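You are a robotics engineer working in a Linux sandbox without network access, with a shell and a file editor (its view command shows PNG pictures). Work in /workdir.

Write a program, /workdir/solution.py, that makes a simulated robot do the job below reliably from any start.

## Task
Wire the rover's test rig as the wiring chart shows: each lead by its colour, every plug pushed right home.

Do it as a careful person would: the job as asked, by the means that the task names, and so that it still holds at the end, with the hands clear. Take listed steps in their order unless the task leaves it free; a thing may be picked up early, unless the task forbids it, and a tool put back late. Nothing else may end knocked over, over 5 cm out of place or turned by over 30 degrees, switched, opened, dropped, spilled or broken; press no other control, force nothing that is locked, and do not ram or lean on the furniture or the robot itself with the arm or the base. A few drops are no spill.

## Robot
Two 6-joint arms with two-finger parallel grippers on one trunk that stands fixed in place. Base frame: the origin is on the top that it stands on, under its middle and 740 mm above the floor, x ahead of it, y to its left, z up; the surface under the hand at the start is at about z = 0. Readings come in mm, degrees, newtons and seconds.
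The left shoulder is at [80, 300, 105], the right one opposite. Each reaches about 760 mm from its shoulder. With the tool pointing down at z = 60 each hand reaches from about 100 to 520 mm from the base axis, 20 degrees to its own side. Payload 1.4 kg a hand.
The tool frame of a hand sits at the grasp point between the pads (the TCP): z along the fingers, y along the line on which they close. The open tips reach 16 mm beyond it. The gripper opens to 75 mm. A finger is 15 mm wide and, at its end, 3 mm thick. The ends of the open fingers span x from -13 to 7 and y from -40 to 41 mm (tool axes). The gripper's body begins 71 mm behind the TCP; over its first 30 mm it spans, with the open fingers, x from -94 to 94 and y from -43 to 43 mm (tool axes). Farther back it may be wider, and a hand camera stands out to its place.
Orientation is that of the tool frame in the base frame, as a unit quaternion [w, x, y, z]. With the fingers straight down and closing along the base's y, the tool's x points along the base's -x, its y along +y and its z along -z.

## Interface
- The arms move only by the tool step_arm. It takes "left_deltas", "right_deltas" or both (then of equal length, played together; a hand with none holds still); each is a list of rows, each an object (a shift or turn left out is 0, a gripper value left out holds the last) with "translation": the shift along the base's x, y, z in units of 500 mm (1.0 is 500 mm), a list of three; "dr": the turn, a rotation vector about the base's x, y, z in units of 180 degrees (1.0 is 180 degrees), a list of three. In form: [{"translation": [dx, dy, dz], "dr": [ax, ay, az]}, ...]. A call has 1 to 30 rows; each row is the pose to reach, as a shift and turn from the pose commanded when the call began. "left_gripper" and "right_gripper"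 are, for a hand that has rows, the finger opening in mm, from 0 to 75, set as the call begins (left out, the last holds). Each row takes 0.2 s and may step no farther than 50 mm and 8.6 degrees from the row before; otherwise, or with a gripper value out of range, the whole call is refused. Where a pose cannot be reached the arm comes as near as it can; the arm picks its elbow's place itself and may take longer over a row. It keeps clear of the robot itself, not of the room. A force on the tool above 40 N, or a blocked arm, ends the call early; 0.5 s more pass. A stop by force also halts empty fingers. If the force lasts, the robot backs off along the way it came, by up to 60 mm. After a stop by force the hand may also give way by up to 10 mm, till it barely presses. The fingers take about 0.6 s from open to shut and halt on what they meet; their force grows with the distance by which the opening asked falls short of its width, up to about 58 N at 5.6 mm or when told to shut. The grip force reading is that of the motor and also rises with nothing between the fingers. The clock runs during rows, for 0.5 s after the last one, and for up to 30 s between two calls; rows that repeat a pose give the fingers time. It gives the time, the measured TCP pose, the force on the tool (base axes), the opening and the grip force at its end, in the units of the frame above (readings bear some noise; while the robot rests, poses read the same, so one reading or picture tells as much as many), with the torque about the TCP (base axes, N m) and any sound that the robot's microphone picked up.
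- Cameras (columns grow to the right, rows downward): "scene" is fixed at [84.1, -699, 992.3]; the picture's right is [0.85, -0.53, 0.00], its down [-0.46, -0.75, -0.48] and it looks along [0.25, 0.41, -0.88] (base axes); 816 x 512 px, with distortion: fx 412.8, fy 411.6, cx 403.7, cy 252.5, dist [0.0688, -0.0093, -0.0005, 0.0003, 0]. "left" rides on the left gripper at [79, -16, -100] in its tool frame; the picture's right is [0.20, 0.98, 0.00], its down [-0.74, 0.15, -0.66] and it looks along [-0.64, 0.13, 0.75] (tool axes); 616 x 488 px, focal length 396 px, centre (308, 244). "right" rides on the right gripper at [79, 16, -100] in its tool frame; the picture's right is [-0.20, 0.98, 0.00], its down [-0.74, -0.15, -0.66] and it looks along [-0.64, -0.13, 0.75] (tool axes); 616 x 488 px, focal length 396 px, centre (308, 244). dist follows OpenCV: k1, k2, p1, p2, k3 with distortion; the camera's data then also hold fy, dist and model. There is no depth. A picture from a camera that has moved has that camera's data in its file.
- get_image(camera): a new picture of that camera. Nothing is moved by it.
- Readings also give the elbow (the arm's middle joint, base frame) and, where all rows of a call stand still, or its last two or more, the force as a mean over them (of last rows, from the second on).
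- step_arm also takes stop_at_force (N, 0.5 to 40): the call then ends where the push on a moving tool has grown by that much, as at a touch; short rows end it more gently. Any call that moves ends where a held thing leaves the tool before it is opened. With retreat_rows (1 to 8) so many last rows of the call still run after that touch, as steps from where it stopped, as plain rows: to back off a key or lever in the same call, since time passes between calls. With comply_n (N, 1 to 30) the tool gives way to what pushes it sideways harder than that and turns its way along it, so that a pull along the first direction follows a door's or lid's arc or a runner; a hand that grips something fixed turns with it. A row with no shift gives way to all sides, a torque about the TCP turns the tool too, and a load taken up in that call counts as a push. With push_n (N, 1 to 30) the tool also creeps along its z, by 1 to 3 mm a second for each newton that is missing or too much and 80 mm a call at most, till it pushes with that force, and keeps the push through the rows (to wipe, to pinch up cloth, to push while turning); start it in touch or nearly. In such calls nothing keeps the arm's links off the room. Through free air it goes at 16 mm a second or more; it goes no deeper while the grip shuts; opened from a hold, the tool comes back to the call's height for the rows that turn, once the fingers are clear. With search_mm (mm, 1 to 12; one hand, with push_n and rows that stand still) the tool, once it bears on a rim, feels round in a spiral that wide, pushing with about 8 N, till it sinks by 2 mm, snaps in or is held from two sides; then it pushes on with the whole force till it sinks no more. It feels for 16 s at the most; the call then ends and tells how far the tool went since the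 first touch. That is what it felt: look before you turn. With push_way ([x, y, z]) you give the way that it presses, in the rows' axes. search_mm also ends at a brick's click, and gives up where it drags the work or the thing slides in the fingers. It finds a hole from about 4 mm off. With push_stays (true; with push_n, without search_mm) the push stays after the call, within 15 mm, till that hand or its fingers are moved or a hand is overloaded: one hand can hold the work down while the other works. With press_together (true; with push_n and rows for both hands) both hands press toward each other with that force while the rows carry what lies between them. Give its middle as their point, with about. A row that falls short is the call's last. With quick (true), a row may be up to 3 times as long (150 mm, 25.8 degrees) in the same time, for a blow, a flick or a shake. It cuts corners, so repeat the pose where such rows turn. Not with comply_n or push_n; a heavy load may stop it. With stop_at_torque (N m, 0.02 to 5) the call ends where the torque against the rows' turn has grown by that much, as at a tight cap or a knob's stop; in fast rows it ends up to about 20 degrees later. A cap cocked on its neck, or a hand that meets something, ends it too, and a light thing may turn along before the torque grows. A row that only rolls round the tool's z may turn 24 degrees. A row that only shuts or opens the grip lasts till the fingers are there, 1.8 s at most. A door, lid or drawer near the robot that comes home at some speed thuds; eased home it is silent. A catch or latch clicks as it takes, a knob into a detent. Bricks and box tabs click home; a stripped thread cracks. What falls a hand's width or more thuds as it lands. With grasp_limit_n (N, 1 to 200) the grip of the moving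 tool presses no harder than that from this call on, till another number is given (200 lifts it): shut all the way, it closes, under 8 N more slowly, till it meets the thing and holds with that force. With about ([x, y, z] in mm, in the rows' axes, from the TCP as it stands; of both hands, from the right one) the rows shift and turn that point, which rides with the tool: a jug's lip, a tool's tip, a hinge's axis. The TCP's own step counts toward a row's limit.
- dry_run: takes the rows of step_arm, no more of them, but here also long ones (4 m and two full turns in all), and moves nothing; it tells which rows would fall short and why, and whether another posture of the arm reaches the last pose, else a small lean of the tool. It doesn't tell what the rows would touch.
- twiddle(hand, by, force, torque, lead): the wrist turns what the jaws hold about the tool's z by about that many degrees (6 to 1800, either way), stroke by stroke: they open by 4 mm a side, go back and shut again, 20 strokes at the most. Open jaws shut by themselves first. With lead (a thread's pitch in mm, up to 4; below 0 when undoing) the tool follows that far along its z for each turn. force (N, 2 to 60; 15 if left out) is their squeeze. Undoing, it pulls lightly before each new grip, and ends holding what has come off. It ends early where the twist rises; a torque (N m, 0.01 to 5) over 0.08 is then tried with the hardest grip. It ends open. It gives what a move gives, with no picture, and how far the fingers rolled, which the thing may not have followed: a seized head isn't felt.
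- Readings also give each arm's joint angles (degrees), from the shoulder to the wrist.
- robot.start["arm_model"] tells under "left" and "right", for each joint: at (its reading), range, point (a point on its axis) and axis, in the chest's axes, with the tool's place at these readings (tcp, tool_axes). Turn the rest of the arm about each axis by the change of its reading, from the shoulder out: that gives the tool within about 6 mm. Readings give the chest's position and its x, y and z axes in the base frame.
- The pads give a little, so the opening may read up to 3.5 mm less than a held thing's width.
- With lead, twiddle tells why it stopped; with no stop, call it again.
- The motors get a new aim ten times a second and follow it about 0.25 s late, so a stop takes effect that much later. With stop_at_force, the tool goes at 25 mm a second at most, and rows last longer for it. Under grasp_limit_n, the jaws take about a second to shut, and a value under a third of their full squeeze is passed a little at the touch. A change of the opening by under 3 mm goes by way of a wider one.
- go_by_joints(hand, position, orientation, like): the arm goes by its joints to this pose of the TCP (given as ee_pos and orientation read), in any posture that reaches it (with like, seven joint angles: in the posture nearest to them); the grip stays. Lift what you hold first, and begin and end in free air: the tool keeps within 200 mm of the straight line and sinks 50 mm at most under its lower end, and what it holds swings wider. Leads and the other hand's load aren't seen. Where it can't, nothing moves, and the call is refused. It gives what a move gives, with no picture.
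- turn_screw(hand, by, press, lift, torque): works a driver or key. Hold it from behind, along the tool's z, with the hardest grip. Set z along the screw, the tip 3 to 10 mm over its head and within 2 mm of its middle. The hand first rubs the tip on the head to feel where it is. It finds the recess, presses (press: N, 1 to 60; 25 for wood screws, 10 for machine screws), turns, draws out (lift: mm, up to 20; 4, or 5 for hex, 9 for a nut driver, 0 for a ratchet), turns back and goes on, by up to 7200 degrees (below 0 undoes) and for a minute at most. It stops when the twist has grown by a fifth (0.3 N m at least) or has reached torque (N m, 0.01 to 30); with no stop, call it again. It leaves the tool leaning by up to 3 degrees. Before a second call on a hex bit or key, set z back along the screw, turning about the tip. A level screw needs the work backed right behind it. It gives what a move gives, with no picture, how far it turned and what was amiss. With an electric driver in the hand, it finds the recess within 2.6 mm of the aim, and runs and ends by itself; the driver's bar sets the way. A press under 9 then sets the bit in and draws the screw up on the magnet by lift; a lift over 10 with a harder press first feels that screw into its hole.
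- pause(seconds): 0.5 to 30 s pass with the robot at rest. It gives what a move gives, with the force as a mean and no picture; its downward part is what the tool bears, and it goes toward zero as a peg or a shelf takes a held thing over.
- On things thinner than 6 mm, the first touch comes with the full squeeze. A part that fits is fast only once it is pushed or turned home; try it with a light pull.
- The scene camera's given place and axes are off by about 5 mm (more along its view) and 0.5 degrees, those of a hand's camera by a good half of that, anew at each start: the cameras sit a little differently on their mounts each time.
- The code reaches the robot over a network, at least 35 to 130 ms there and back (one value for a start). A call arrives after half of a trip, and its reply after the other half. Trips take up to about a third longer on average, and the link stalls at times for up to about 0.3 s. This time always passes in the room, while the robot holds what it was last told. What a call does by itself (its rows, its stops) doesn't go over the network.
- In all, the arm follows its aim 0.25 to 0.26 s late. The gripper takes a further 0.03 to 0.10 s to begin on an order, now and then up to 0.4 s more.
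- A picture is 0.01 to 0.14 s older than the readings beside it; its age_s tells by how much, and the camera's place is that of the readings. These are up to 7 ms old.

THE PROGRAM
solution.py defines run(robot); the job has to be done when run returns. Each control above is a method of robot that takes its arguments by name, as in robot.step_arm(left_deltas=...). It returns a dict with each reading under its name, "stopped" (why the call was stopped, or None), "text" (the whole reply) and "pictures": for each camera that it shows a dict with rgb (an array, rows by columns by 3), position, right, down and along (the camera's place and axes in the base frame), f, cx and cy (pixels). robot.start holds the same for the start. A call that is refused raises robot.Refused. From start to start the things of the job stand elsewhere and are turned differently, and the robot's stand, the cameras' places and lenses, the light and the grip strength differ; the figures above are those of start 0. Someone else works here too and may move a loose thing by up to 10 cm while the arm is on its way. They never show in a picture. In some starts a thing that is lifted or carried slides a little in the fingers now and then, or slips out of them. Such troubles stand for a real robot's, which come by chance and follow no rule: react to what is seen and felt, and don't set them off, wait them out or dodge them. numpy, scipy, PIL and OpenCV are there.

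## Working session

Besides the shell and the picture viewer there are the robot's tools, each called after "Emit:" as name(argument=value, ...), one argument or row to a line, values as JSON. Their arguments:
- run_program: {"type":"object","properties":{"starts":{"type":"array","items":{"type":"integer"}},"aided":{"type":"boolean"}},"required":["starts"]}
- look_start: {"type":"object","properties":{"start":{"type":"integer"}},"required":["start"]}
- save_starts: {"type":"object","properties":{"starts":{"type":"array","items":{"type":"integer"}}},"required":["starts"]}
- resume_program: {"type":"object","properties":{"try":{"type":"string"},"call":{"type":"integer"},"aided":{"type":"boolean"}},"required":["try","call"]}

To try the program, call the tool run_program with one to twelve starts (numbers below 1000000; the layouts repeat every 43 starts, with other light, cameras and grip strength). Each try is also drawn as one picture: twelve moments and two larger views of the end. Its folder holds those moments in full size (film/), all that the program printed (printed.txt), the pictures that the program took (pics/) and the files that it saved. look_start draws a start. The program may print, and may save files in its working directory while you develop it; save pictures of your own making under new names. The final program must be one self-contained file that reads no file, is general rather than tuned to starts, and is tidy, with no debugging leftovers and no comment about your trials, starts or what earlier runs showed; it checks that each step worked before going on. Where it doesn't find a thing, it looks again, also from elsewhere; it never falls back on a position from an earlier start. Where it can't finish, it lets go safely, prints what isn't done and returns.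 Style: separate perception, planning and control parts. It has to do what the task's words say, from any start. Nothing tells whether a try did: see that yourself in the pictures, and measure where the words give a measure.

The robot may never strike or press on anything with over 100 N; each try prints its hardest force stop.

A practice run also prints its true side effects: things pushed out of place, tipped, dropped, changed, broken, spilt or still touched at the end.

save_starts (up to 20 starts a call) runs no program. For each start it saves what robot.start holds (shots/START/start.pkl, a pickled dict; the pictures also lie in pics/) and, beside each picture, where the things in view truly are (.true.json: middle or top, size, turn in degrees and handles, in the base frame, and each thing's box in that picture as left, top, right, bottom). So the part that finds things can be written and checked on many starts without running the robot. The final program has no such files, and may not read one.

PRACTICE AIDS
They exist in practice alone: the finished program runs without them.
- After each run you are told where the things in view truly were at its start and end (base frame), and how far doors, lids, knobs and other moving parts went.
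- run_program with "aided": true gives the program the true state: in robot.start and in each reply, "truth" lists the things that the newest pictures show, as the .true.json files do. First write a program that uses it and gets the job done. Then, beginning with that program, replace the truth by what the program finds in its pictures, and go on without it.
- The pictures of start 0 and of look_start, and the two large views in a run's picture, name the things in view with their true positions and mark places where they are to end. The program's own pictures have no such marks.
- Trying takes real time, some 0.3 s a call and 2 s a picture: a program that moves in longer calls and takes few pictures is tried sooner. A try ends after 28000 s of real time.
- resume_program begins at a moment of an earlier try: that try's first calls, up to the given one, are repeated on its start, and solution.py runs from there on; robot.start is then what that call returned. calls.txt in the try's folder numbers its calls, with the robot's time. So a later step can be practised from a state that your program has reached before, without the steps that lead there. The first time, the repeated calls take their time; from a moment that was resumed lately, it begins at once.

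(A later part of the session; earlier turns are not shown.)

```bash
cd /workdir; cat src/30_view.py src/32_rig.py src/34_plugs.py
```

```text
# ======================================================================================
# Perception: pictures
# ======================================================================================

class View:
    """A hand camera's picture, with the tool's pose and the camera's place on the tool."""

    def __init__(self, picture, side, joints, mount, opening):
        self.rgb = picture["rgb"].astype(np.float32)
        self.grey = self.rgb.mean(axis=2)
        self.smooth = cv2.GaussianBlur(self.rgb, (0, 0), 0.7)
        self.f = picture["f"]
        self.centre = vec(picture["cx"], picture["cy"]) - 0.5
        self.side, self.joints, self.mount, self.opening = side, joints, mount, opening
        self.tool = forward(side, joints)
        self.clear = self._beside_hand()
        self.maps = {}

    @property
    def camera(self):
        return self.tool @ self.mount

    def project(self, points, camera=None):
        seen = (camera or self.camera).local(points)
        return seen[..., :2] / np.maximum(seen[..., 2:], 1) * self.f + self.centre

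    def rays(self, pixels, camera=None):
        flat = (np.asarray(pixels, float) - self.centre) / self.f
        return np.concatenate([flat, np.ones_like(flat[..., :1])], axis=-1) @ (camera or self.camera).R.T

    def on_level(self, pixels, height):
        """Where the pixels' rays meet a level plane."""
        eye, rays = self.camera.p, self.rays(pixels)
        return eye + rays * (height - eye[2]) / np.minimum(rays[..., 2:], -1e-3)

    def sample(self, image, points, camera=None):
        """The image's values at a grid of points; zero outside the picture."""
        pixels = np.clip(self.project(points, camera), -9, 9999).astype(np.float32)
        return cv2.remap(image, pixels[..., 0], pixels[..., 1], cv2.INTER_LINEAR)

    def _beside_hand(self):
        """One where the picture shows the room, zero where it shows the gripper."""
        mask = np.ones(self.grey.shape, np.float32)
        parts = [(FINGER_HULL + vec(0, self.opening / 2, 0)) * vec(1, way, 1) for way in (-1, 1)]
        fingers = [part[rows] for part in parts for rows in ([0, 1, 2, 3, 4, 8], [0, 4, 5, 6, 7, 8, 9])]
        palm = np.array([[8, y, z] for y in (-70, 70) for z in (-63, -95)], float)
        for part in fingers + [palm]:
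            outline = np.clip(self.project(part, self.mount), -2000, 2000).astype(np.int32)
            cv2.fillConvexPoly(mask, cv2.convexHull(outline), 0)
        return mask


def grid(first, second, height=0.):
    """Level points in rows of `second` and columns of `first`."""
    a, b = np.meshgrid(first, second)
    return np.stack([a, b, np.full_like(a, height, dtype=float)], axis=-1)


def peaks(score, radius, count, least):
    """Columns and rows of the highest local maxima."""
    tops = (score >= cv2.dilate(score, np.ones((2 * radius + 1,) * 2, np.uint8))) & (score > least)
    rows, cols = np.nonzero(tops)
    best = np.argsort(-score[rows, cols])[:count]
    return list(zip(cols[best], rows[best]))


def fine_peak(score, col, row):
    """A peak's column and row to a fraction of a cell."""
    def vertex(three):
        if len(three) < 3:
            return 0
        return np.clip(0.5 * (three[0] - three[2]) / (three[0] - 2 * three[1] + three[2] - 1e-9), -1, 1)
    return vec(col + vertex(score[row, max(col - 1, 0):col + 2]), row + vertex(score[max(row - 1, 0):row + 2, col]))


def measure_mount(view):
    """The camera's true place on the tool, from the open fingers' tips; None if they do not stand out."""
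    across, along = np.arange(-12, 12, 0.2), np.arange(14, -14, -0.2)
    tips, pixels = [], []
    for way in (-1, 1):
        tip = (FINGER_APEX + vec(0, view.opening / 2, 0)) * vec(1, way, 1)
        points = tip + grid(across, along)[..., [2, 0, 1]]
        patch = view.sample(view.rgb.max(axis=2), points, view.mount)
        finger = patch < (np.median(patch) + np.percentile(patch[-20:], 10)) / 2
        _, parts = cv2.connectedComponents(finger.astype(np.uint8))
        finger = parts == np.argmax(np.bincount(parts[-1][finger[-1]], minlength=1))
        widths = finger.sum(axis=1) * 0.2
        top = len(widths) - int(np.argmax(widths[::-1] < 1))
        if not (10 < top < len(widths) - 21 and 1.2 < widths[top + 5] < 4.5 and 2.2 < widths[top + 20] < 7):
            return None
        tips.append(tip)
        pixels.append(view.project(points[top, int(np.nonzero(finger[top + 5])[0].mean())], view.mount))
    fit = least_squares(lambda shift: np.r_[
        (view.project(tips, view.mount.shifted(shift)) - pixels).ravel(), shift / 6], ORIGIN)
    return view.mount.shifted(fit.x) if fit.cost < 6 else None


# ======================================================================================
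# Perception: the rig
# ======================================================================================
# The rig's frame lies on the table under the hub's middle socket: x along the hub from A
# to E, y from the hub to the devices.

TOP = 39.5
PLATE_TOP = 15.5
PLATE_HALF, PLATE_FRONT, PLATE_BACK = 170, -41, 160
HUB_HALF, HUB_FRONT, HUB_BACK = 95, -28, 15
SOCKETS = np.array([[(i - 2) * pitch, row, TOP] for pitch, row in ((36, 0), (66, 82)) for i in range(5)])
SOCKET_NAMES = ("A", "B", "C", "D", "E", "LEFT MOTOR", "RANGE SENSOR", "TILT SENSOR", "LIGHT STRIP", "RIGHT MOTOR")
LABELS = np.array([s + vec(0, -17, 0) for s in SOCKETS[:5]]
                  + [s + vec(half, -17, 0) for s in SOCKETS[5:] for half in (-9, 9)])
MARKS = np.vstack([SOCKETS, LABELS])
RING_RADIUS = 2.55
CELL = 0.5
LABEL_GRID = grid(np.arange(-9, 9.1, CELL), np.arange(-8, 8.1, CELL))


def ring_score(grey):
    """How much each cell of a top view looks like the middle of a socket's bright ring."""
    def mean(image, weights):
        return cv2.filter2D(image, -1, (weights / weights.sum()).astype(np.float32))
    cells = grid(*[np.arange(-7, 7.1, CELL)] * 2)
    radius, angle = np.linalg.norm(cells, axis=2), angle_of(cells[..., 1], cells[..., 0])
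    light = np.log(grey + 12)
    contrasts = []
    for middle in range(0, 360, 45):
        sector = np.clip(1 - np.abs(wrap(angle - middle)) / 45, 0, 1)
        contrasts.append(mean(light, sector * np.exp(-((radius - RING_RADIUS) / 0.5) ** 2))
                         - mean(light, sector * np.exp(-((radius - 4.6) / 0.7) ** 2)))
    around = 1. * ((radius > 4.3) & (radius < 6.5))
    clutter = np.sqrt(np.maximum(mean(light ** 2, around) - mean(light, around) ** 2, 0))
    return np.sort(contrasts, axis=0)[:4].mean(axis=0) - 2 * clutter


def ring_middle(view, rig, spot):
    """A ring's middle in the rig's frame, refined from a spot near it."""
    cells = grid(*[np.arange(-30, 31) * 0.2] * 2)
    radius = np.linalg.norm(cells, axis=2)[8:-8, 8:-8]
    ring = np.exp(-((radius - RING_RADIUS) / 0.55) ** 2) - 0.5 * np.exp(-((radius - 3.8) / 0.55) ** 2)
    light = np.log(view.sample(view.grey, rig.at(spot + cells)) + 12)
    match = cv2.matchTemplate(light, (ring - ring.mean()).astype(np.float32), cv2.TM_CCORR)
    return spot + np.r_[(fine_peak(match, *cv2.minMaxLoc(match)[3]) - 8) * 0.2, 0]


def consensus(candidates, tolerance):
    """The largest set of (mark, spot) candidates that one shift, turn and slight scaling explains."""
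    if len(candidates) < 3:
        return []
    index = np.array([mark for mark, _ in candidates])
    model = MARKS[index, 0] + 1j * MARKS[index, 1]
    seen = np.array([complex(*spot[:2]) for _, spot in candidates])
    a, b = np.nonzero(np.triu(np.abs(model[:, None] - model) > 30))
    factor = (seen[b] - seen[a]) / (model[b] - model[a])
    sound = (np.abs(np.abs(factor) - 1) < 0.15) & (np.abs(np.angle(factor, deg=True)) < 50)
    if not sound.any():
        return []
    miss = np.abs(seen[a[sound], None] + factor[sound, None] * (model - model[a[sound], None]) - seen)
    best = miss[np.argmax(np.clip(1 - (miss / tolerance) ** 2, 0, 1).sum(axis=1))]
    return list({index[i]: candidates[i] for i in np.argsort(-best) if best[i] < tolerance}.values())


class RigMarks:
    """Finds the socket rings, and the printed labels once it has seen them."""

    def __init__(self):
        self.labels = {}

    def learn(self, view, rig):
        """Keep each label's look from the sharpest picture that shows it whole."""
        for i, middle in enumerate(LABELS):
            points = rig.at(middle + LABEL_GRID)
            if view.sample(view.clear, points).min() < 1:
                continue
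            area = abs(cv2.contourArea(view.project(points[[0, 0, -1, -1], [0, -1, -1, 0]]).astype(np.float32)))
            if area > self.labels.get(i, (0, None))[0]:
                self.labels[i] = area, view.sample(view.grey, points)

    def find(self, view, rig, reach):
        """The marks seen within `reach` of where they are expected: their indices and pixels."""
        us, vs = np.arange(-165 - reach, 165 + reach, CELL), np.arange(-32 - reach, 95 + reach, CELL)
        cells = grid(us, vs, TOP)
        grey, clear = (view.sample(image, rig.at(cells)) for image in (view.grey, view.clear))
        rings = [cells[row, col] for col, row in peaks(ring_score(grey) * (clear > 0.99), 8, 20, 0.05)]
        candidates = [(i, spot) for i, socket in enumerate(SOCKETS) for spot in rings if norm(spot - socket) < reach]
        half = np.array(LABEL_GRID.shape[1::-1]) // 2
        for i, (_, label) in self.labels.items():
            middle = np.round((LABELS[i, :2] - cells[0, 0, :2]) / CELL).astype(int)
            low = middle - half - int(reach / CELL)
            high = middle + half + int(reach / CELL) + 1
            match = cv2.matchTemplate(grey[low[1]:high[1], low[0]:high[0]], label, cv2.TM_CCOEFF_NORMED)
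            for col, row in peaks(match, 8, 1 if reach < 20 else 4, 0.8 if reach < 20 else 0.6):
                spot = cells[0, 0] + np.r_[(fine_peak(match, col, row) + low + half) * CELL, 0]
                if view.sample(view.clear, rig.at(spot + LABEL_GRID)).mean() > 0.97:
                    candidates.append((len(SOCKETS) + i, spot))
        found = consensus(candidates, 2 if reach < 20 else 5)
        spots = [ring_middle(view, rig, spot) if i < len(SOCKETS) else spot for i, spot in found]
        return np.array([i for i, _ in found], int), view.project(rig.at(np.reshape(spots, (-1, 3))))


class Calibration:
    """A Kalman filter over the rig's pose and over what lies between each arm's readings and its tool."""

    OFFSET, SLACK, FOOT_SHIFT, FOOT_TURN, TOOL_SHIFT, TOOL_TURN = (
        slice(0, 6), slice(6, 12), slice(12, 15), slice(15, 18), slice(18, 21), slice(21, 24))
    ARM_SPREAD = np.r_[2, 1.5, 2, 2.5, 2.5, 3, [0.22] * 6, [5] * 3, [0.7] * 3, [2.5] * 3, [0.4] * 3]
    RIG_SPREAD = vec(150, 150, 30)
    ARM = {"left": np.arange(3, 27), "right": np.arange(27, 51)}
    PIXEL_NOISE = 0.3

    def __init__(self):
        self.state = np.zeros(51)
        self.covariance = np.diag(np.r_[self.RIG_SPREAD, self.ARM_SPREAD, self.ARM_SPREAD] ** 2)
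        self.last_joints = {side: np.zeros(6) for side in SIDES}

    @property
    def rig(self):
        return self._rig(self.state)

    def guess_rig(self, pose):
        self.state[:3] = pose.p[0], pose.p[1], heading(pose.R[:, 0])

    def tool(self, side, joints, state=None):
        """The tool's true pose at these joint readings."""
        foot, offset, tool = self._errors(side, self.state if state is None else state)
        return foot @ forward(side, joints + offset) @ tool

    def joints(self, side, pose):
        """The joint readings at which the tool truly has this pose, or None."""
        foot, offset, tool = self._errors(side, self.state)
        q = inverse(side, foot.inverse() @ pose @ tool.inverse())
        return None if q is None else q - offset

    def update(self, view, marks, pixels, rig_moved=False):
        """Take in the marks seen in a picture; tell whether they made sense."""
        used = np.r_[0, 1, 2, self.ARM[view.side]]
        state, covariance = self._aged(view, rig_moved)

        def predict(x):
            camera = self.tool(view.side, view.joints, x) @ view.mount
            return view.project(self._rig(x).at(MARKS[marks]), camera).ravel()

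        x, noise = state.copy(), np.full(2 * len(marks), self.PIXEL_NOISE)
        for step in range(5):
            expected = predict(x)
            miss = pixels.ravel() - expected
            if step > 1:
                noise = self.PIXEL_NOISE * np.maximum(1, np.linalg.norm(miss.reshape(-1, 2), axis=1) / 0.6).repeat(2)
            slope = np.zeros((len(miss), len(x)))
            slope[:, used] = np.array([(predict(x + 0.01 * np.eye(len(x))[i]) - expected) / 0.01 for i in used]).T
            gain = covariance @ slope.T @ np.linalg.inv(slope @ covariance @ slope.T + np.diag(noise ** 2))
            x = state + gain @ (miss + slope @ (x - state))
        change = (x - state)[used]
        surprise = change @ np.linalg.solve(covariance[np.ix_(used, used)], change)
        if np.median(np.abs(pixels.ravel() - predict(x))) > 1 or surprise > 150:
            return False
        self.state, self.covariance = x, covariance - gain @ slope @ covariance
        self.last_joints[view.side] = view.joints
        return True

    def _aged(self, view, rig_moved):
        """The estimate before a picture: the joints' slack is drawn anew as they move, and the rig may creep."""
        slack = self.ARM[view.side][self.SLACK]
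        kept = np.ones(len(self.state))
        kept[slack] = 0.9 * np.exp(-np.abs(view.joints - self.last_joints[view.side]) / 2)
        fresh = np.zeros(len(self.state))
        fresh[slack] = (1 - kept[slack] ** 2) * self.ARM_SPREAD[self.SLACK] ** 2
        fresh[:3] = (self.RIG_SPREAD if rig_moved else vec(0.3, 0.3, 0.1)) ** 2
        return self.state * kept, self.covariance * np.outer(kept, kept) + np.diag(fresh)

    @staticmethod
    def _rig(state):
        return Pose(vec(state[0], state[1], 0), rot_z(state[2]))

    def _errors(self, side, state):
        x = state[self.ARM[side]]
        foot = Pose.placing(FOOT[side], FOOT[side] + x[self.FOOT_SHIFT], rot(x[self.FOOT_TURN]))
        return foot, x[self.OFFSET] + x[self.SLACK], Pose(x[self.TOOL_SHIFT], rot(x[self.TOOL_TURN]))


# ======================================================================================
# Perception: loose plugs
# ======================================================================================
# Places on a plug are told by their distance behind the body's front face.

COLOURS = ("red", "green", "blue", "yellow", "white")
PIN_LENGTH, PIN_RADIUS, BODY_RADIUS = 14, 1.75, 6
GRIP_SPOT = 16
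OUTLINE = (((0, 6), (25, 6), (28, 4.5)), ((28, 3.6), (36, 2.55)), ((36, 1.65), (46, 1.65)))
AROUND = np.stack([cos(np.arange(0, 360, 10)), sin(np.arange(0, 360, 10))], axis=1)


@dataclass(eq=False)
class Plug:
    """Where a plug is to be gripped, and the way its pin points."""
    colour: str
    middle: np.ndarray
    axis: np.ndarray
    score: float = 0.

    def point(self, behind):
        return self.middle + np.multiply.outer(GRIP_SPOT - np.asarray(behind, float), self.axis)

    @property
    def tip(self):
        return self.point(-PIN_LENGTH)

    @property
    def yaw(self):
        return heading(self.axis)

    @property
    def dip(self):
        return float(np.degrees(np.arcsin(np.clip(-self.axis[2], -1, 1))))

    @property
    def lowest(self):
        rim = self.point([0, 25])[:, 2].min() - BODY_RADIUS * cos(self.dip)
        return min(rim, self.point(PIN_RADIUS - PIN_LENGTH)[2] - PIN_RADIUS)


def plug_axis(yaw, dip):
    return level(yaw) * cos(dip) - UP * sin(dip)


def ramp(values, low, high):
    return np.clip((values - low) / (high - low), 0, 1)


def surroundings(view):
    """The picture with small things and the gripper painted over."""
    small, clear = (cv2.resize(image, None, fx=0.25, fy=0.25, interpolation=cv2.INTER_AREA)
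                    for image in (view.rgb, view.clear))
    hidden = cv2.dilate((clear < 1).astype(np.uint8), np.ones((3, 3)))
    filled = cv2.inpaint(small.astype(np.uint8), hidden, 3, cv2.INPAINT_TELEA)
    return cv2.resize(cv2.medianBlur(filled, 19), view.grey.shape[::-1]).astype(np.float32)


def colour_map(view, colour):
    """How surely each pixel shows this colour; white is what stands out in blue from its surroundings."""
    if colour not in view.maps:
        red, green, blue = np.log(cv2.GaussianBlur(view.rgb, (0, 0), 0.7) + 6).transpose(2, 0, 1)
        ground_red, _, ground_blue = np.log(surroundings(view) + 6).transpose(2, 0, 1)
        shade = np.clip(ground_red - ground_blue - 0.55, 0, 0.45)
        red, blue = red - 0.3 * shade, blue + 0.7 * shade
        if colour == "red":
            share = ramp(red - green, 0.42, 0.8)
        elif colour == "green":
            share = ramp(green - np.maximum(red, blue), 0.02, 0.22)
        elif colour == "blue":
            share = ramp(blue - red, 0, 0.3) * ramp(blue - green, 0, 0.12)
        elif colour == "yellow":
            share = ramp(green - blue, 0.8, 1.2) * ramp(red - green, -0.15, 0) * ramp(red - green, 0.65, 0.5)
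        else:
            cooler = blue - red - shade - np.minimum(ground_blue - ground_red, -0.4)
            share = (ramp(blue - 0.7 * shade - ground_blue, 0.06, 0.26) * ramp(cooler, 0.02, 0.12)
                     * ramp(blue - red, 0.3, 0.1))
        view.maps[colour] = (share * view.clear).astype(np.float32)
    return view.maps[colour]


def outline_distance(view, plug, pixels):
    """Each pixel's distance outside the plug's outline, in pixels."""
    camera = view.camera
    first = unit(np.cross(plug.axis, camera.p - plug.middle))
    spokes = np.array([ORIGIN, first, np.cross(plug.axis, first)])
    way = unit(np.diff(view.project([plug.middle, plug.middle + first], camera), axis=0)[0])
    normals = AROUND @ np.array([way, [-way[1], way[0]]])
    along = pixels @ normals.T
    distances = []
    for part in OUTLINE:
        behind, radius = np.array(part, float).T
        circles = view.project(plug.point(behind)[:, None] + spokes * radius[:, None, None], camera) @ normals.T
        extent = circles[:, 0] + np.hypot(circles[:, 1] - circles[:, 0], circles[:, 2] - circles[:, 0])
        distances.append((along - extent.max(axis=0)).max(axis=1))
    return np.min(distances, axis=0)


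def pixels_round(view, plug):
    """The pixels on and near a plug that the gripper does not hide, and the step between them."""
    scale = view.f / norm(plug.middle - view.camera.p)
    ends, step = view.project(plug.point([-4, 46])), max(1, int(scale))
    low = np.maximum(ends.min(axis=0) - 12 * scale, 0)
    high = np.minimum(ends.max(axis=0) + 12 * scale, view.grey.shape[::-1])
    pixels = grid(*[np.arange(int(a), int(b), step) for a, b in zip(low, high)])[..., :2].reshape(-1, 2).astype(int)
    pixels = pixels[view.clear[pixels[:, 1], pixels[:, 0]] > 0]
    return pixels[outline_distance(view, plug, pixels) < 4 * scale], step


def shows(view, plug):
    return view.sample(view.clear, plug.point([[-3, 4, 12, 20, 28, 36]])).min() > 0.5


def likeness(view, plug):
    """How well a picture's colours fill the plug's outline and no more, up to 1; 0 if it is partly hidden."""
    if not shows(view, plug):
        return 0.
    pixels, _ = pixels_round(view, plug)
    inside = outline_distance(view, plug, pixels) < 0
    seen = colour_map(view, plug.colour)[pixels[:, 1], pixels[:, 0]]
    return float(seen[inside].sum() / (inside.sum() + seen[~inside].sum()))


def fit_plug(views, plug, ground, tethered, height_doubt):
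    """Fit a plug that rests on the ground to its pictures; the last picture is trusted to be placed right."""
    spots = [pixels_round(view, plug) for view in views]
    seen = [colour_map(view, plug.colour)[pixels[:, 1], pixels[:, 0]] for view, (pixels, _) in zip(views, spots)]
    dip, dip_doubt = (30, 20) if tethered else (0, 2.5)

    def moved(x):
        return Plug(plug.colour, plug.middle + x[:3], plug_axis(plug.yaw + x[3], plug.dip + x[4]))

    def misfit(x):
        trial, slips = moved(x), np.r_[x[6:], 0, 0].reshape(-1, 2)
        parts = [[(trial.lowest - ground) / height_doubt, (trial.dip - dip) / dip_doubt, x[5] / 0.6], x[6:] / 4]
        for view, (pixels, step), colours, slip in zip(views, spots, seen, slips):
            inside = 0.5 - 0.5 * np.tanh((outline_distance(view, trial, pixels + slip) + x[5]) / 1.5)
            parts.append(0.4 * step * (inside - colours))
        return np.concatenate(parts)

    fitted = moved(least_squares(misfit, np.zeros(4 + 2 * len(views)), max_nfev=15, ftol=1e-3).x)
    fitted.score = likeness(views[-1], fitted)
    return fitted


def rough_plug(view, colour, pixel, ground, tethered):
    """The best of many ways to lay a plug through a pixel, and its score."""
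    colours = cv2.GaussianBlur(colour_map(view, colour), (0, 0), 1)
    inner = [(s, w) for s in (2, 8, 14, 20, 24) for w in (-4, 0, 4)] + [(s, 0) for s in (29, 33, 37, 41, 45)]
    outer = [(s, w) for s in (0, 8, 16, 24, 32, 38) for w in (-9, 9)] + [(s, w) for s in (-8, -13) for w in (-4, 0, 4)]
    behind, aside = np.array(inner + outer, float).T
    weights = np.r_[np.ones(len(inner)) / len(inner), -np.ones(len(outer)) / len(outer)]
    plugs = []
    for dip in (0, 20, 40) if tethered else (0,):
        height = ground - Plug(colour, ORIGIN, plug_axis(0, dip)).lowest
        spot = view.on_level(pixel, height)
        plugs += [Plug(colour, spot + level(yaw) * shift, plug_axis(yaw, dip))
                  for yaw in range(0, 360, 12) for shift in (-12, -7, -2, 3)]
    eye = view.camera.p
    points = np.array([p.point(behind) + np.outer(aside, unit(np.cross(p.axis, eye - p.middle))) for p in plugs])
    scores = view.sample(colours, points) @ weights
    return plugs[int(np.argmax(scores))], scores.max()


def find_plugs(view, colour, ground_at, tethered, height_doubt):
    """The loose plugs of a colour in a picture, best first.

    `ground_at` gives the height that a plug would rest on at a place, or None where none can lie.
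    """
    blob = cv2.morphologyEx((colour_map(view, colour) > 0.5).astype(np.uint8), cv2.MORPH_CLOSE, np.ones((3, 3)))
    thickness = cv2.GaussianBlur(cv2.distanceTransform(blob, cv2.DIST_L2, 5), (0, 0), 1)
    found, tried = [], []
    for col, row in peaks(thickness, 6, 40, 2):
        spot = view.on_level((col, row), BODY_RADIUS)
        distance, ground = norm(spot - view.camera.p), ground_at(spot)
        if ground is None or distance > 600 or not 3.2 < thickness[row, col] * distance / view.f < 11:
            continue
        if any(norm(spot - other) < 12 for other in tried):
            continue
        tried.append(spot)
        plug, score = rough_plug(view, colour, (col, row), ground, tethered)
        if score < 0.45:
            continue
        found.append(fit_plug([view], plug, ground, tethered, height_doubt))
    found.sort(key=lambda plug: -plug.score)
    return [plug for i, plug in enumerate(found)
            if plug.score > 0.62 and all(norm(plug.middle - other.middle) > 14 for other in found[:i])]
```

```bash
cd /workdir; cat src/35_held.py src/36_chart.py src/50_room.py
```

```text
# ======================================================================================
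# Perception: a plug in the hand
# ======================================================================================
# A held plug is told in the tool's frame. Its slant is the angle from the fingers to its pin,
# above zero toward the camera.

GRIP_POINT = vec(1, 0, 10.5)      # between the pads
TIP_BALL = PIN_RADIUS - PIN_LENGTH
# Edges as the camera sees them from behind: place, radius, angle round from the camera's side, and kind.
FLANK, RIM, BALL = range(3)
EDGES = np.array([(s, r, way * 90, FLANK) for way in (-1, 1) for s, r in
                  [(s, 6) for s in range(2, 25, 3)] + [(31, 3.2), (33, 2.95), (35, 2.7), (-11, 1.75), (-9, 1.75)]]
                 + [(0.8, 6, angle, RIM) for angle in range(-66, 67, 11)]
                 + [(28, 4.5, angle, RIM) for angle in (-110, -60, -30, 0, 30, 60, 110)]
                 + [(36, 2.55, angle, RIM) for angle in (-120, -40, 0, 40, 120)]
                 + [(TIP_BALL, PIN_RADIUS, angle, BALL) for angle in (-55, -30, -10, 10, 30, 55)])


def slant_of(held):
    return float(angle_of(held.axis[0], held.axis[2]))


def grip_spot(held):
    """How far behind its front the pads hold a plug."""
    return GRIP_SPOT + (held.middle - GRIP_POINT) @ held.axis


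def edge_pixels(view, middles, axes):
    """For each of many placings of a plug in the hand, pixels on its edges and the normals there."""
    def units(vectors):
        return vectors / np.linalg.norm(vectors, axis=-1, keepdims=True)
    behind, radius, angle, kind = EDGES.T[:, :, None]
    axis = axes[:, None]
    centres = middles[:, None] + (GRIP_SPOT - behind) * axis
    sight = units(centres - view.mount.p)
    aside = units(np.cross(sight, axis))
    spindle = np.where(kind == BALL, sight, axis)
    radial = cos(angle) * np.cross(aside, spindle) + sin(angle) * aside
    points = centres + radius * radial
    pixels = view.project(points, view.mount)
    ways = units(view.project(points + 0.1 * np.where(kind == FLANK, axis, np.cross(spindle, radial)), view.mount) - pixels)
    return pixels, ways[..., ::-1] * vec(1, -1)


def edge_strength(views, pixels, normals, step):
    """The change of colour across edges at these pixels, as a mean over pictures."""
    def change(view):
        near, far = (cv2.remap(view.smooth, (pixels + way * step * normals).astype(np.float32), None, cv2.INTER_LINEAR)
                     for way in (-1, 1))
        return np.linalg.norm(far - near, axis=-1)
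    return np.mean([change(view) for view in views], axis=0)


def edge_match(view, held):
    """How strongly a picture shows the edges of a held plug."""
    return np.minimum(edge_strength([view], *edge_pixels(view, held.middle[None], held.axis[None]), 0.7), 30).mean()


def fit_held(views, colour, pivot, doubt, slants=range(-24, 57, 4)):
    """A plug that sits alike in all these pictures, its axis within about `doubt` of the pivot.

    Its score is the share of its edges that are seen.
    """
    sight = unit((pivot - views[0].mount.p) * vec(1, 0, 1))

    def placed(x):
        slant, along, aside, skew, away = np.atleast_2d(x).T[:, :, None]
        axes = sin(slant) * vec(1, 0, 0) + cos(slant) * UP + sin(skew) * vec(0, 1, 0)
        return pivot + along * axes + aside * vec(0, 1, 0) + away * doubt * sight, axes

    tries = np.array(list(product(slants, np.arange(-14, 14, 0.7), (-0.8, 0, 0.8), [0], (-1.5, 0, 1.5))))
    scores = np.minimum(edge_strength(views, *edge_pixels(views[0], *placed(tries)), 1.5), 40).mean(axis=1)
    x = tries[np.argmax(scores)]
    for reach in (3, 2, 1.5, 1.5):
        (pixels,), (normals,) = edge_pixels(views[0], *placed(x))
        offsets = np.linspace(-reach, reach, 31)
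        profiles = edge_strength(views, pixels + offsets[:, None, None] * normals, normals, 0.7)
        best = offsets[profiles.argmax(axis=0)]
        weights = ramp(profiles.max(axis=0), 4, 20) * (np.abs(best) < reach)

        def misfit(x):
            misses = ((edge_pixels(views[0], *placed(x))[0][0] - pixels) * normals).sum(axis=1) - best
            return np.r_[weights * misses / 0.6, x[2:]]
        x = least_squares(misfit, x, loss="soft_l1").x
    (middle,), (axis,) = placed(x)
    return Plug(colour, middle, unit(axis), float((weights * (np.abs(best) < 1.2)).mean()))


def fit_standing(view, colour, hole):
    """A plug that stands in a hole, at the height where its rims show best; its score is the share of edges seen."""
    places = np.array(list(product((-0.5, 0, 0.5), np.arange(-2, 9, 0.25))))
    middles = hole + np.outer(places[:, 0], view.tool.R[:, 1]) + np.outer(places[:, 1] + GRIP_SPOT, UP)
    pixels, normals = edge_pixels(view, view.tool.local(middles), np.tile(-view.tool.R[2], (len(places), 1)))
    clear = cv2.remap(view.clear, pixels.astype(np.float32), None, cv2.INTER_LINEAR)
    seen = (ramp(edge_strength([view], pixels, normals, 0.8), 5, 40) * clear)[:, EDGES[:, 0] > 0]
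    best = np.argmax(seen.mean(axis=1) + seen[:, EDGES[EDGES[:, 0] > 0, 0] < 1].mean(axis=1))
    return Plug(colour, middles[best], -UP, float(seen[best].mean()))


# ======================================================================================
# Perception: the chart
# ======================================================================================
# The chart's frame lies under the middle of its front edge: x along the edge, z up the leaning card.

CHART_HALF, CHART_HEIGHT, CHART_LEAN = 210, 305, 30
CHART_DOTS = np.array([[(i - 2) * pitch, 0, up] for pitch, up in ((61.3, 82), (80.5, 201)) for i in range(5)], float)
DOT_RADIUS = 6.5


def chart_pose(x, y, yaw):
    return Pose(vec(x, y, 0), rot_z(yaw) @ rot_x(-CHART_LEAN))


def find_chart(view, guess):
    """The chart's pose near a guess, at which the most of its coloured dots are seen."""
    blobs = [(colour_map(view, colour) > 0.5).astype(np.uint8) for colour in COLOURS if colour != "white"]
    thickness = np.max([cv2.distanceTransform(blob, cv2.DIST_L2, 5) for blob in blobs], axis=0)
    dotted = np.minimum(thickness * norm(guess.at(CHART_DOTS[2]) - view.camera.p) / view.f, DOT_RADIUS)
    best = vec(*guess.p[:2], heading(guess.R[:, 0]), 0)
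    for steps, counts in (((7, 4, 3, 4), (13, 28, 7, 2)), ((2, 1, 0.7, 1), (5, 4, 4, 4))):
        xs, ys, yaws, rises = [middle + step * np.arange(-count, count + 1)
                               for middle, step, count in zip(best, steps, counts)]
        shifts = np.array(list(product(xs, ys, rises)))
        scores = np.array([view.sample(dotted, chart_pose(0, 0, yaw).at(CHART_DOTS) + shifts[:, None]).sum(axis=1)
                           for yaw in yaws])
        turn, shift = np.unravel_index(np.argmax(scores), scores.shape)
        best = vec(*shifts[shift, :2], yaws[turn], shifts[shift, 2])
    return chart_pose(*best[:3]).shifted(UP * best[3])


def read_chart(view, chart):
    """For each colour, the hub's socket and the device's socket that the chart joins; None if it is unclear."""
    patches = chart.at(CHART_DOTS[:, None] + 3 * np.c_[AROUND[:, 0], 0 * AROUND[:, 0], AROUND[:, 1]])
    if view.sample(view.clear, patches).min() < 0.5:
        return None
    shares = np.array([view.sample(colour_map(view, colour), patches).mean(axis=1) for colour in COLOURS[:4]])
    card = np.median(view.sample(view.grey, chart.at((CHART_DOTS[:5] + CHART_DOTS[5:])[:, None] / 2 + vec(9, 0, 0))))
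    white = (shares.max(axis=0) < 0.3) & (view.sample(view.grey, patches).mean(axis=1) > 0.7 * card)
    ends = [np.nonzero(dots)[0] for dots in (*(shares > 0.6), white)]
    if all(len(pair) == 2 and pair[0] < 5 <= pair[1] for pair in ends) and len(set(np.ravel(ends))) == len(SOCKETS):
        return {colour: tuple(map(int, pair)) for colour, pair in zip(COLOURS, ends)}
    return None


# ======================================================================================
# Planning: the room
# ======================================================================================

LEAD_LENGTH = 292                 # from one plug's grip spot to the other's
ARCH_TOP, TOWING_TOP = 170, 105   # over seated leads, an empty hand and one that tows stay this high
ROOM_LEFT, ROOM_BACK = 600, 725   # the side wall from the rig's middle, the back wall from the robot
GRIP_OPENING = 28
BOX_FRONT = 54
RIG_BOXES = ([((-PLATE_HALF, PLATE_FRONT, 0), (PLATE_HALF, PLATE_BACK, PLATE_TOP)),
              ((-HUB_HALF, HUB_FRONT, 0), (HUB_HALF, HUB_BACK, TOP))]
             + [((u - 23, BOX_FRONT, 0), (u + 23, 150, 43)) for u in SOCKETS[5:, 0]])
FINGER_BALLS = np.array([[2, 1, 13, 3], [-5, 1, 13, 3], [-4, 2, 0, 7], [-18, 2, -3, 8], [-4, 4, -18, 10],
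                         [-32, 3, -15, 9], [-46, 4, -27, 11], [-8, 9, -42, 15], [-60, 5, -40, 13]], float)
PARKED_ARM = np.array([[(-100, -100, 0), (100, 100, 450)], [(0, -85, 230), (350, 85, 450)]], float)
HAND_BALLS = np.array([[x, y, -76, 24] for x in (-74, -42, -10) for y in (-22, 22)] + [[-44, 0, -120, 48]], float)


def box_distances(points, boxes):
    """Each point's distance from the nearest of some boxes, below zero inside."""
    low, high = np.array(boxes, float).transpose(1, 0, 2)
    beyond = np.maximum(low - points[:, None], points[:, None] - high)
    return (np.linalg.norm(np.maximum(beyond, 0), axis=2) + np.minimum(beyond.max(axis=2), 0)).min(axis=1)


def line_distances(points, start, end):
    shares = np.clip((points - start) @ (end - start) / norm(end - start) ** 2, 0, 1)
    return np.linalg.norm(points - start - np.outer(shares, end - start), axis=1)


def post_distances(points, foot, radius, height):
    out, over = np.linalg.norm(points[:, :2] - foot[:2], axis=1) - radius, points[:, 2] - height
    return np.hypot(np.maximum(out, 0), np.maximum(over, 0)) + np.minimum(np.maximum(out, over), 0)


class Room:
    """What stands on the table, as far as it is known."""

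    def __init__(self, calibration):
        self.calibration = calibration
        self.chart = None
        self.seated = {}
        self.plugs = {colour: [] for colour in COLOURS}

    @property
    def rig(self):
        return self.calibration.rig

    @property
    def likely_chart(self):
        """The chart stands behind the rig and faces the robot."""
        x, y, _ = self.rig.at(vec(0, (PLATE_FRONT + PLATE_BACK) / 2, 0))
        return chart_pose(x + 185, y, -90)

    def anchor(self, colour):
        """The socket that holds this lead, or None."""
        return next((socket for socket, held in self.seated.items() if held == colour), None)

    def ground_at(self, spot):
        """The height of what a loose plug would rest on; None where there is no room for one."""
        u, v, _ = local = self.rig.local(spot)
        if box_distances(local[None], RIG_BOXES[1:])[0] < 0 or self._chart_distances(spot[None])[0] < 5:
            return None
        if spot[0] > ROOM_BACK or spot[1] > self.rig.p[1] + ROOM_LEFT + 30:
            return None
        return PLATE_TOP if abs(u) < PLATE_HALF and PLATE_FRONT < v < PLATE_BACK else 0.

    def in_sight(self, eye, spot):
        points = np.linspace(eye, spot + 5 * UP, 50)
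        return min(self._chart_distances(points).min(), self._rig_distances(points, 1).min()) > 0

    def distances(self, points):
        """How far points are from the rig with its seated plugs, the chart, the walls and the robot's feet."""
        return np.min([self._rig_distances(points), self._chart_distances(points) - 12,
                       self.rig.p[1] + ROOM_LEFT - points[:, 1], ROOM_BACK - points[:, 0],
                       post_distances(points, ORIGIN, 62, 80), post_distances(points, ORIGIN, 30, 900),
                       *[post_distances(points, FOOT[side], 66, 125) for side in SIDES]], axis=0)

    def gaps(self, side, q, towing=False):
        """The gap round an arm, and how far it is over the leads on the table and on the rig."""
        fingers = FINGER_BALLS + vec(0, BODY_RADIUS if towing else GRIP_OPENING / 2, 0, 0)
        hand = np.vstack([fingers, fingers * vec(1, -1, 1, 1), HAND_BALLS, vec(86, 17 * MIRROR[side], -108, 26)])
        (shoulder, elbow, knuckle, wrist), tool = skeleton(side, q)
        true_tool = self.calibration.tool(side, q)
        middles = np.vstack([true_tool.at(hand[:, :3]), elbow, (elbow + knuckle) / 2, knuckle, wrist])
        radii = np.r_[hand[:, 3], 55, 35, 50, 45]
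        other_arm = PARKED_ARM + FOOT[side] * vec(1, -1, 1)
        over_table = middles[:, 2] - radii
        gap = min((np.minimum(self.distances(middles), box_distances(middles, other_arm)) - radii).min(),
                  (line_distances(tool.at(hand[:, :3]), shoulder, elbow) - hand[:, 3]).min() - 35,
                  (over_table + np.where(radii < 20, 20, 0)).min())
        headroom = over_table.min() - 15
        if towing:
            plug = true_tool.at(GRIP_POINT[None])
            headroom = min(headroom, min(self.distances(plug)[0], plug[0, 2] - 5) - 34)
        if self.seated:
            ends = SOCKETS[list(self.seated)]
            arches = [(ends.min(axis=0) - 15, np.r_[ends.max(axis=0)[:2] + 15, TOWING_TOP if towing else ARCH_TOP])]
            headroom = min(headroom, (box_distances(self.rig.local(middles), arches) - radii).min())
        return float(gap), float(headroom)

    def crowding(self, colour, spot):
        """How far a spot is from the other loose leads."""
        points = [np.linspace(ends[0].tip, ends[-1].tip if len(ends) > 1 else ends[0].point(200), 60)
                  for other, ends in self.plugs.items() if other != colour and ends]
        return np.linalg.norm(np.vstack(points)[:, :2] - spot[:2], axis=1).min() if points else np.inf

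    def _rig_distances(self, points, first_box=0):
        plugs = [(SOCKETS[i] - 7, SOCKETS[i] + vec(7, 7, 38)) for i in self.seated]
        return box_distances(self.rig.local(points), RIG_BOXES[first_box:] + plugs)

    def _chart_distances(self, points):
        if self.chart is None:
            return box_distances(self.likely_chart.local(points), [((-300, -25, -99), (300, 200, CHART_HEIGHT))])
        return box_distances(self.chart.local(points), [((-CHART_HALF, 0, -99), (CHART_HALF, 170, CHART_HEIGHT))])
```

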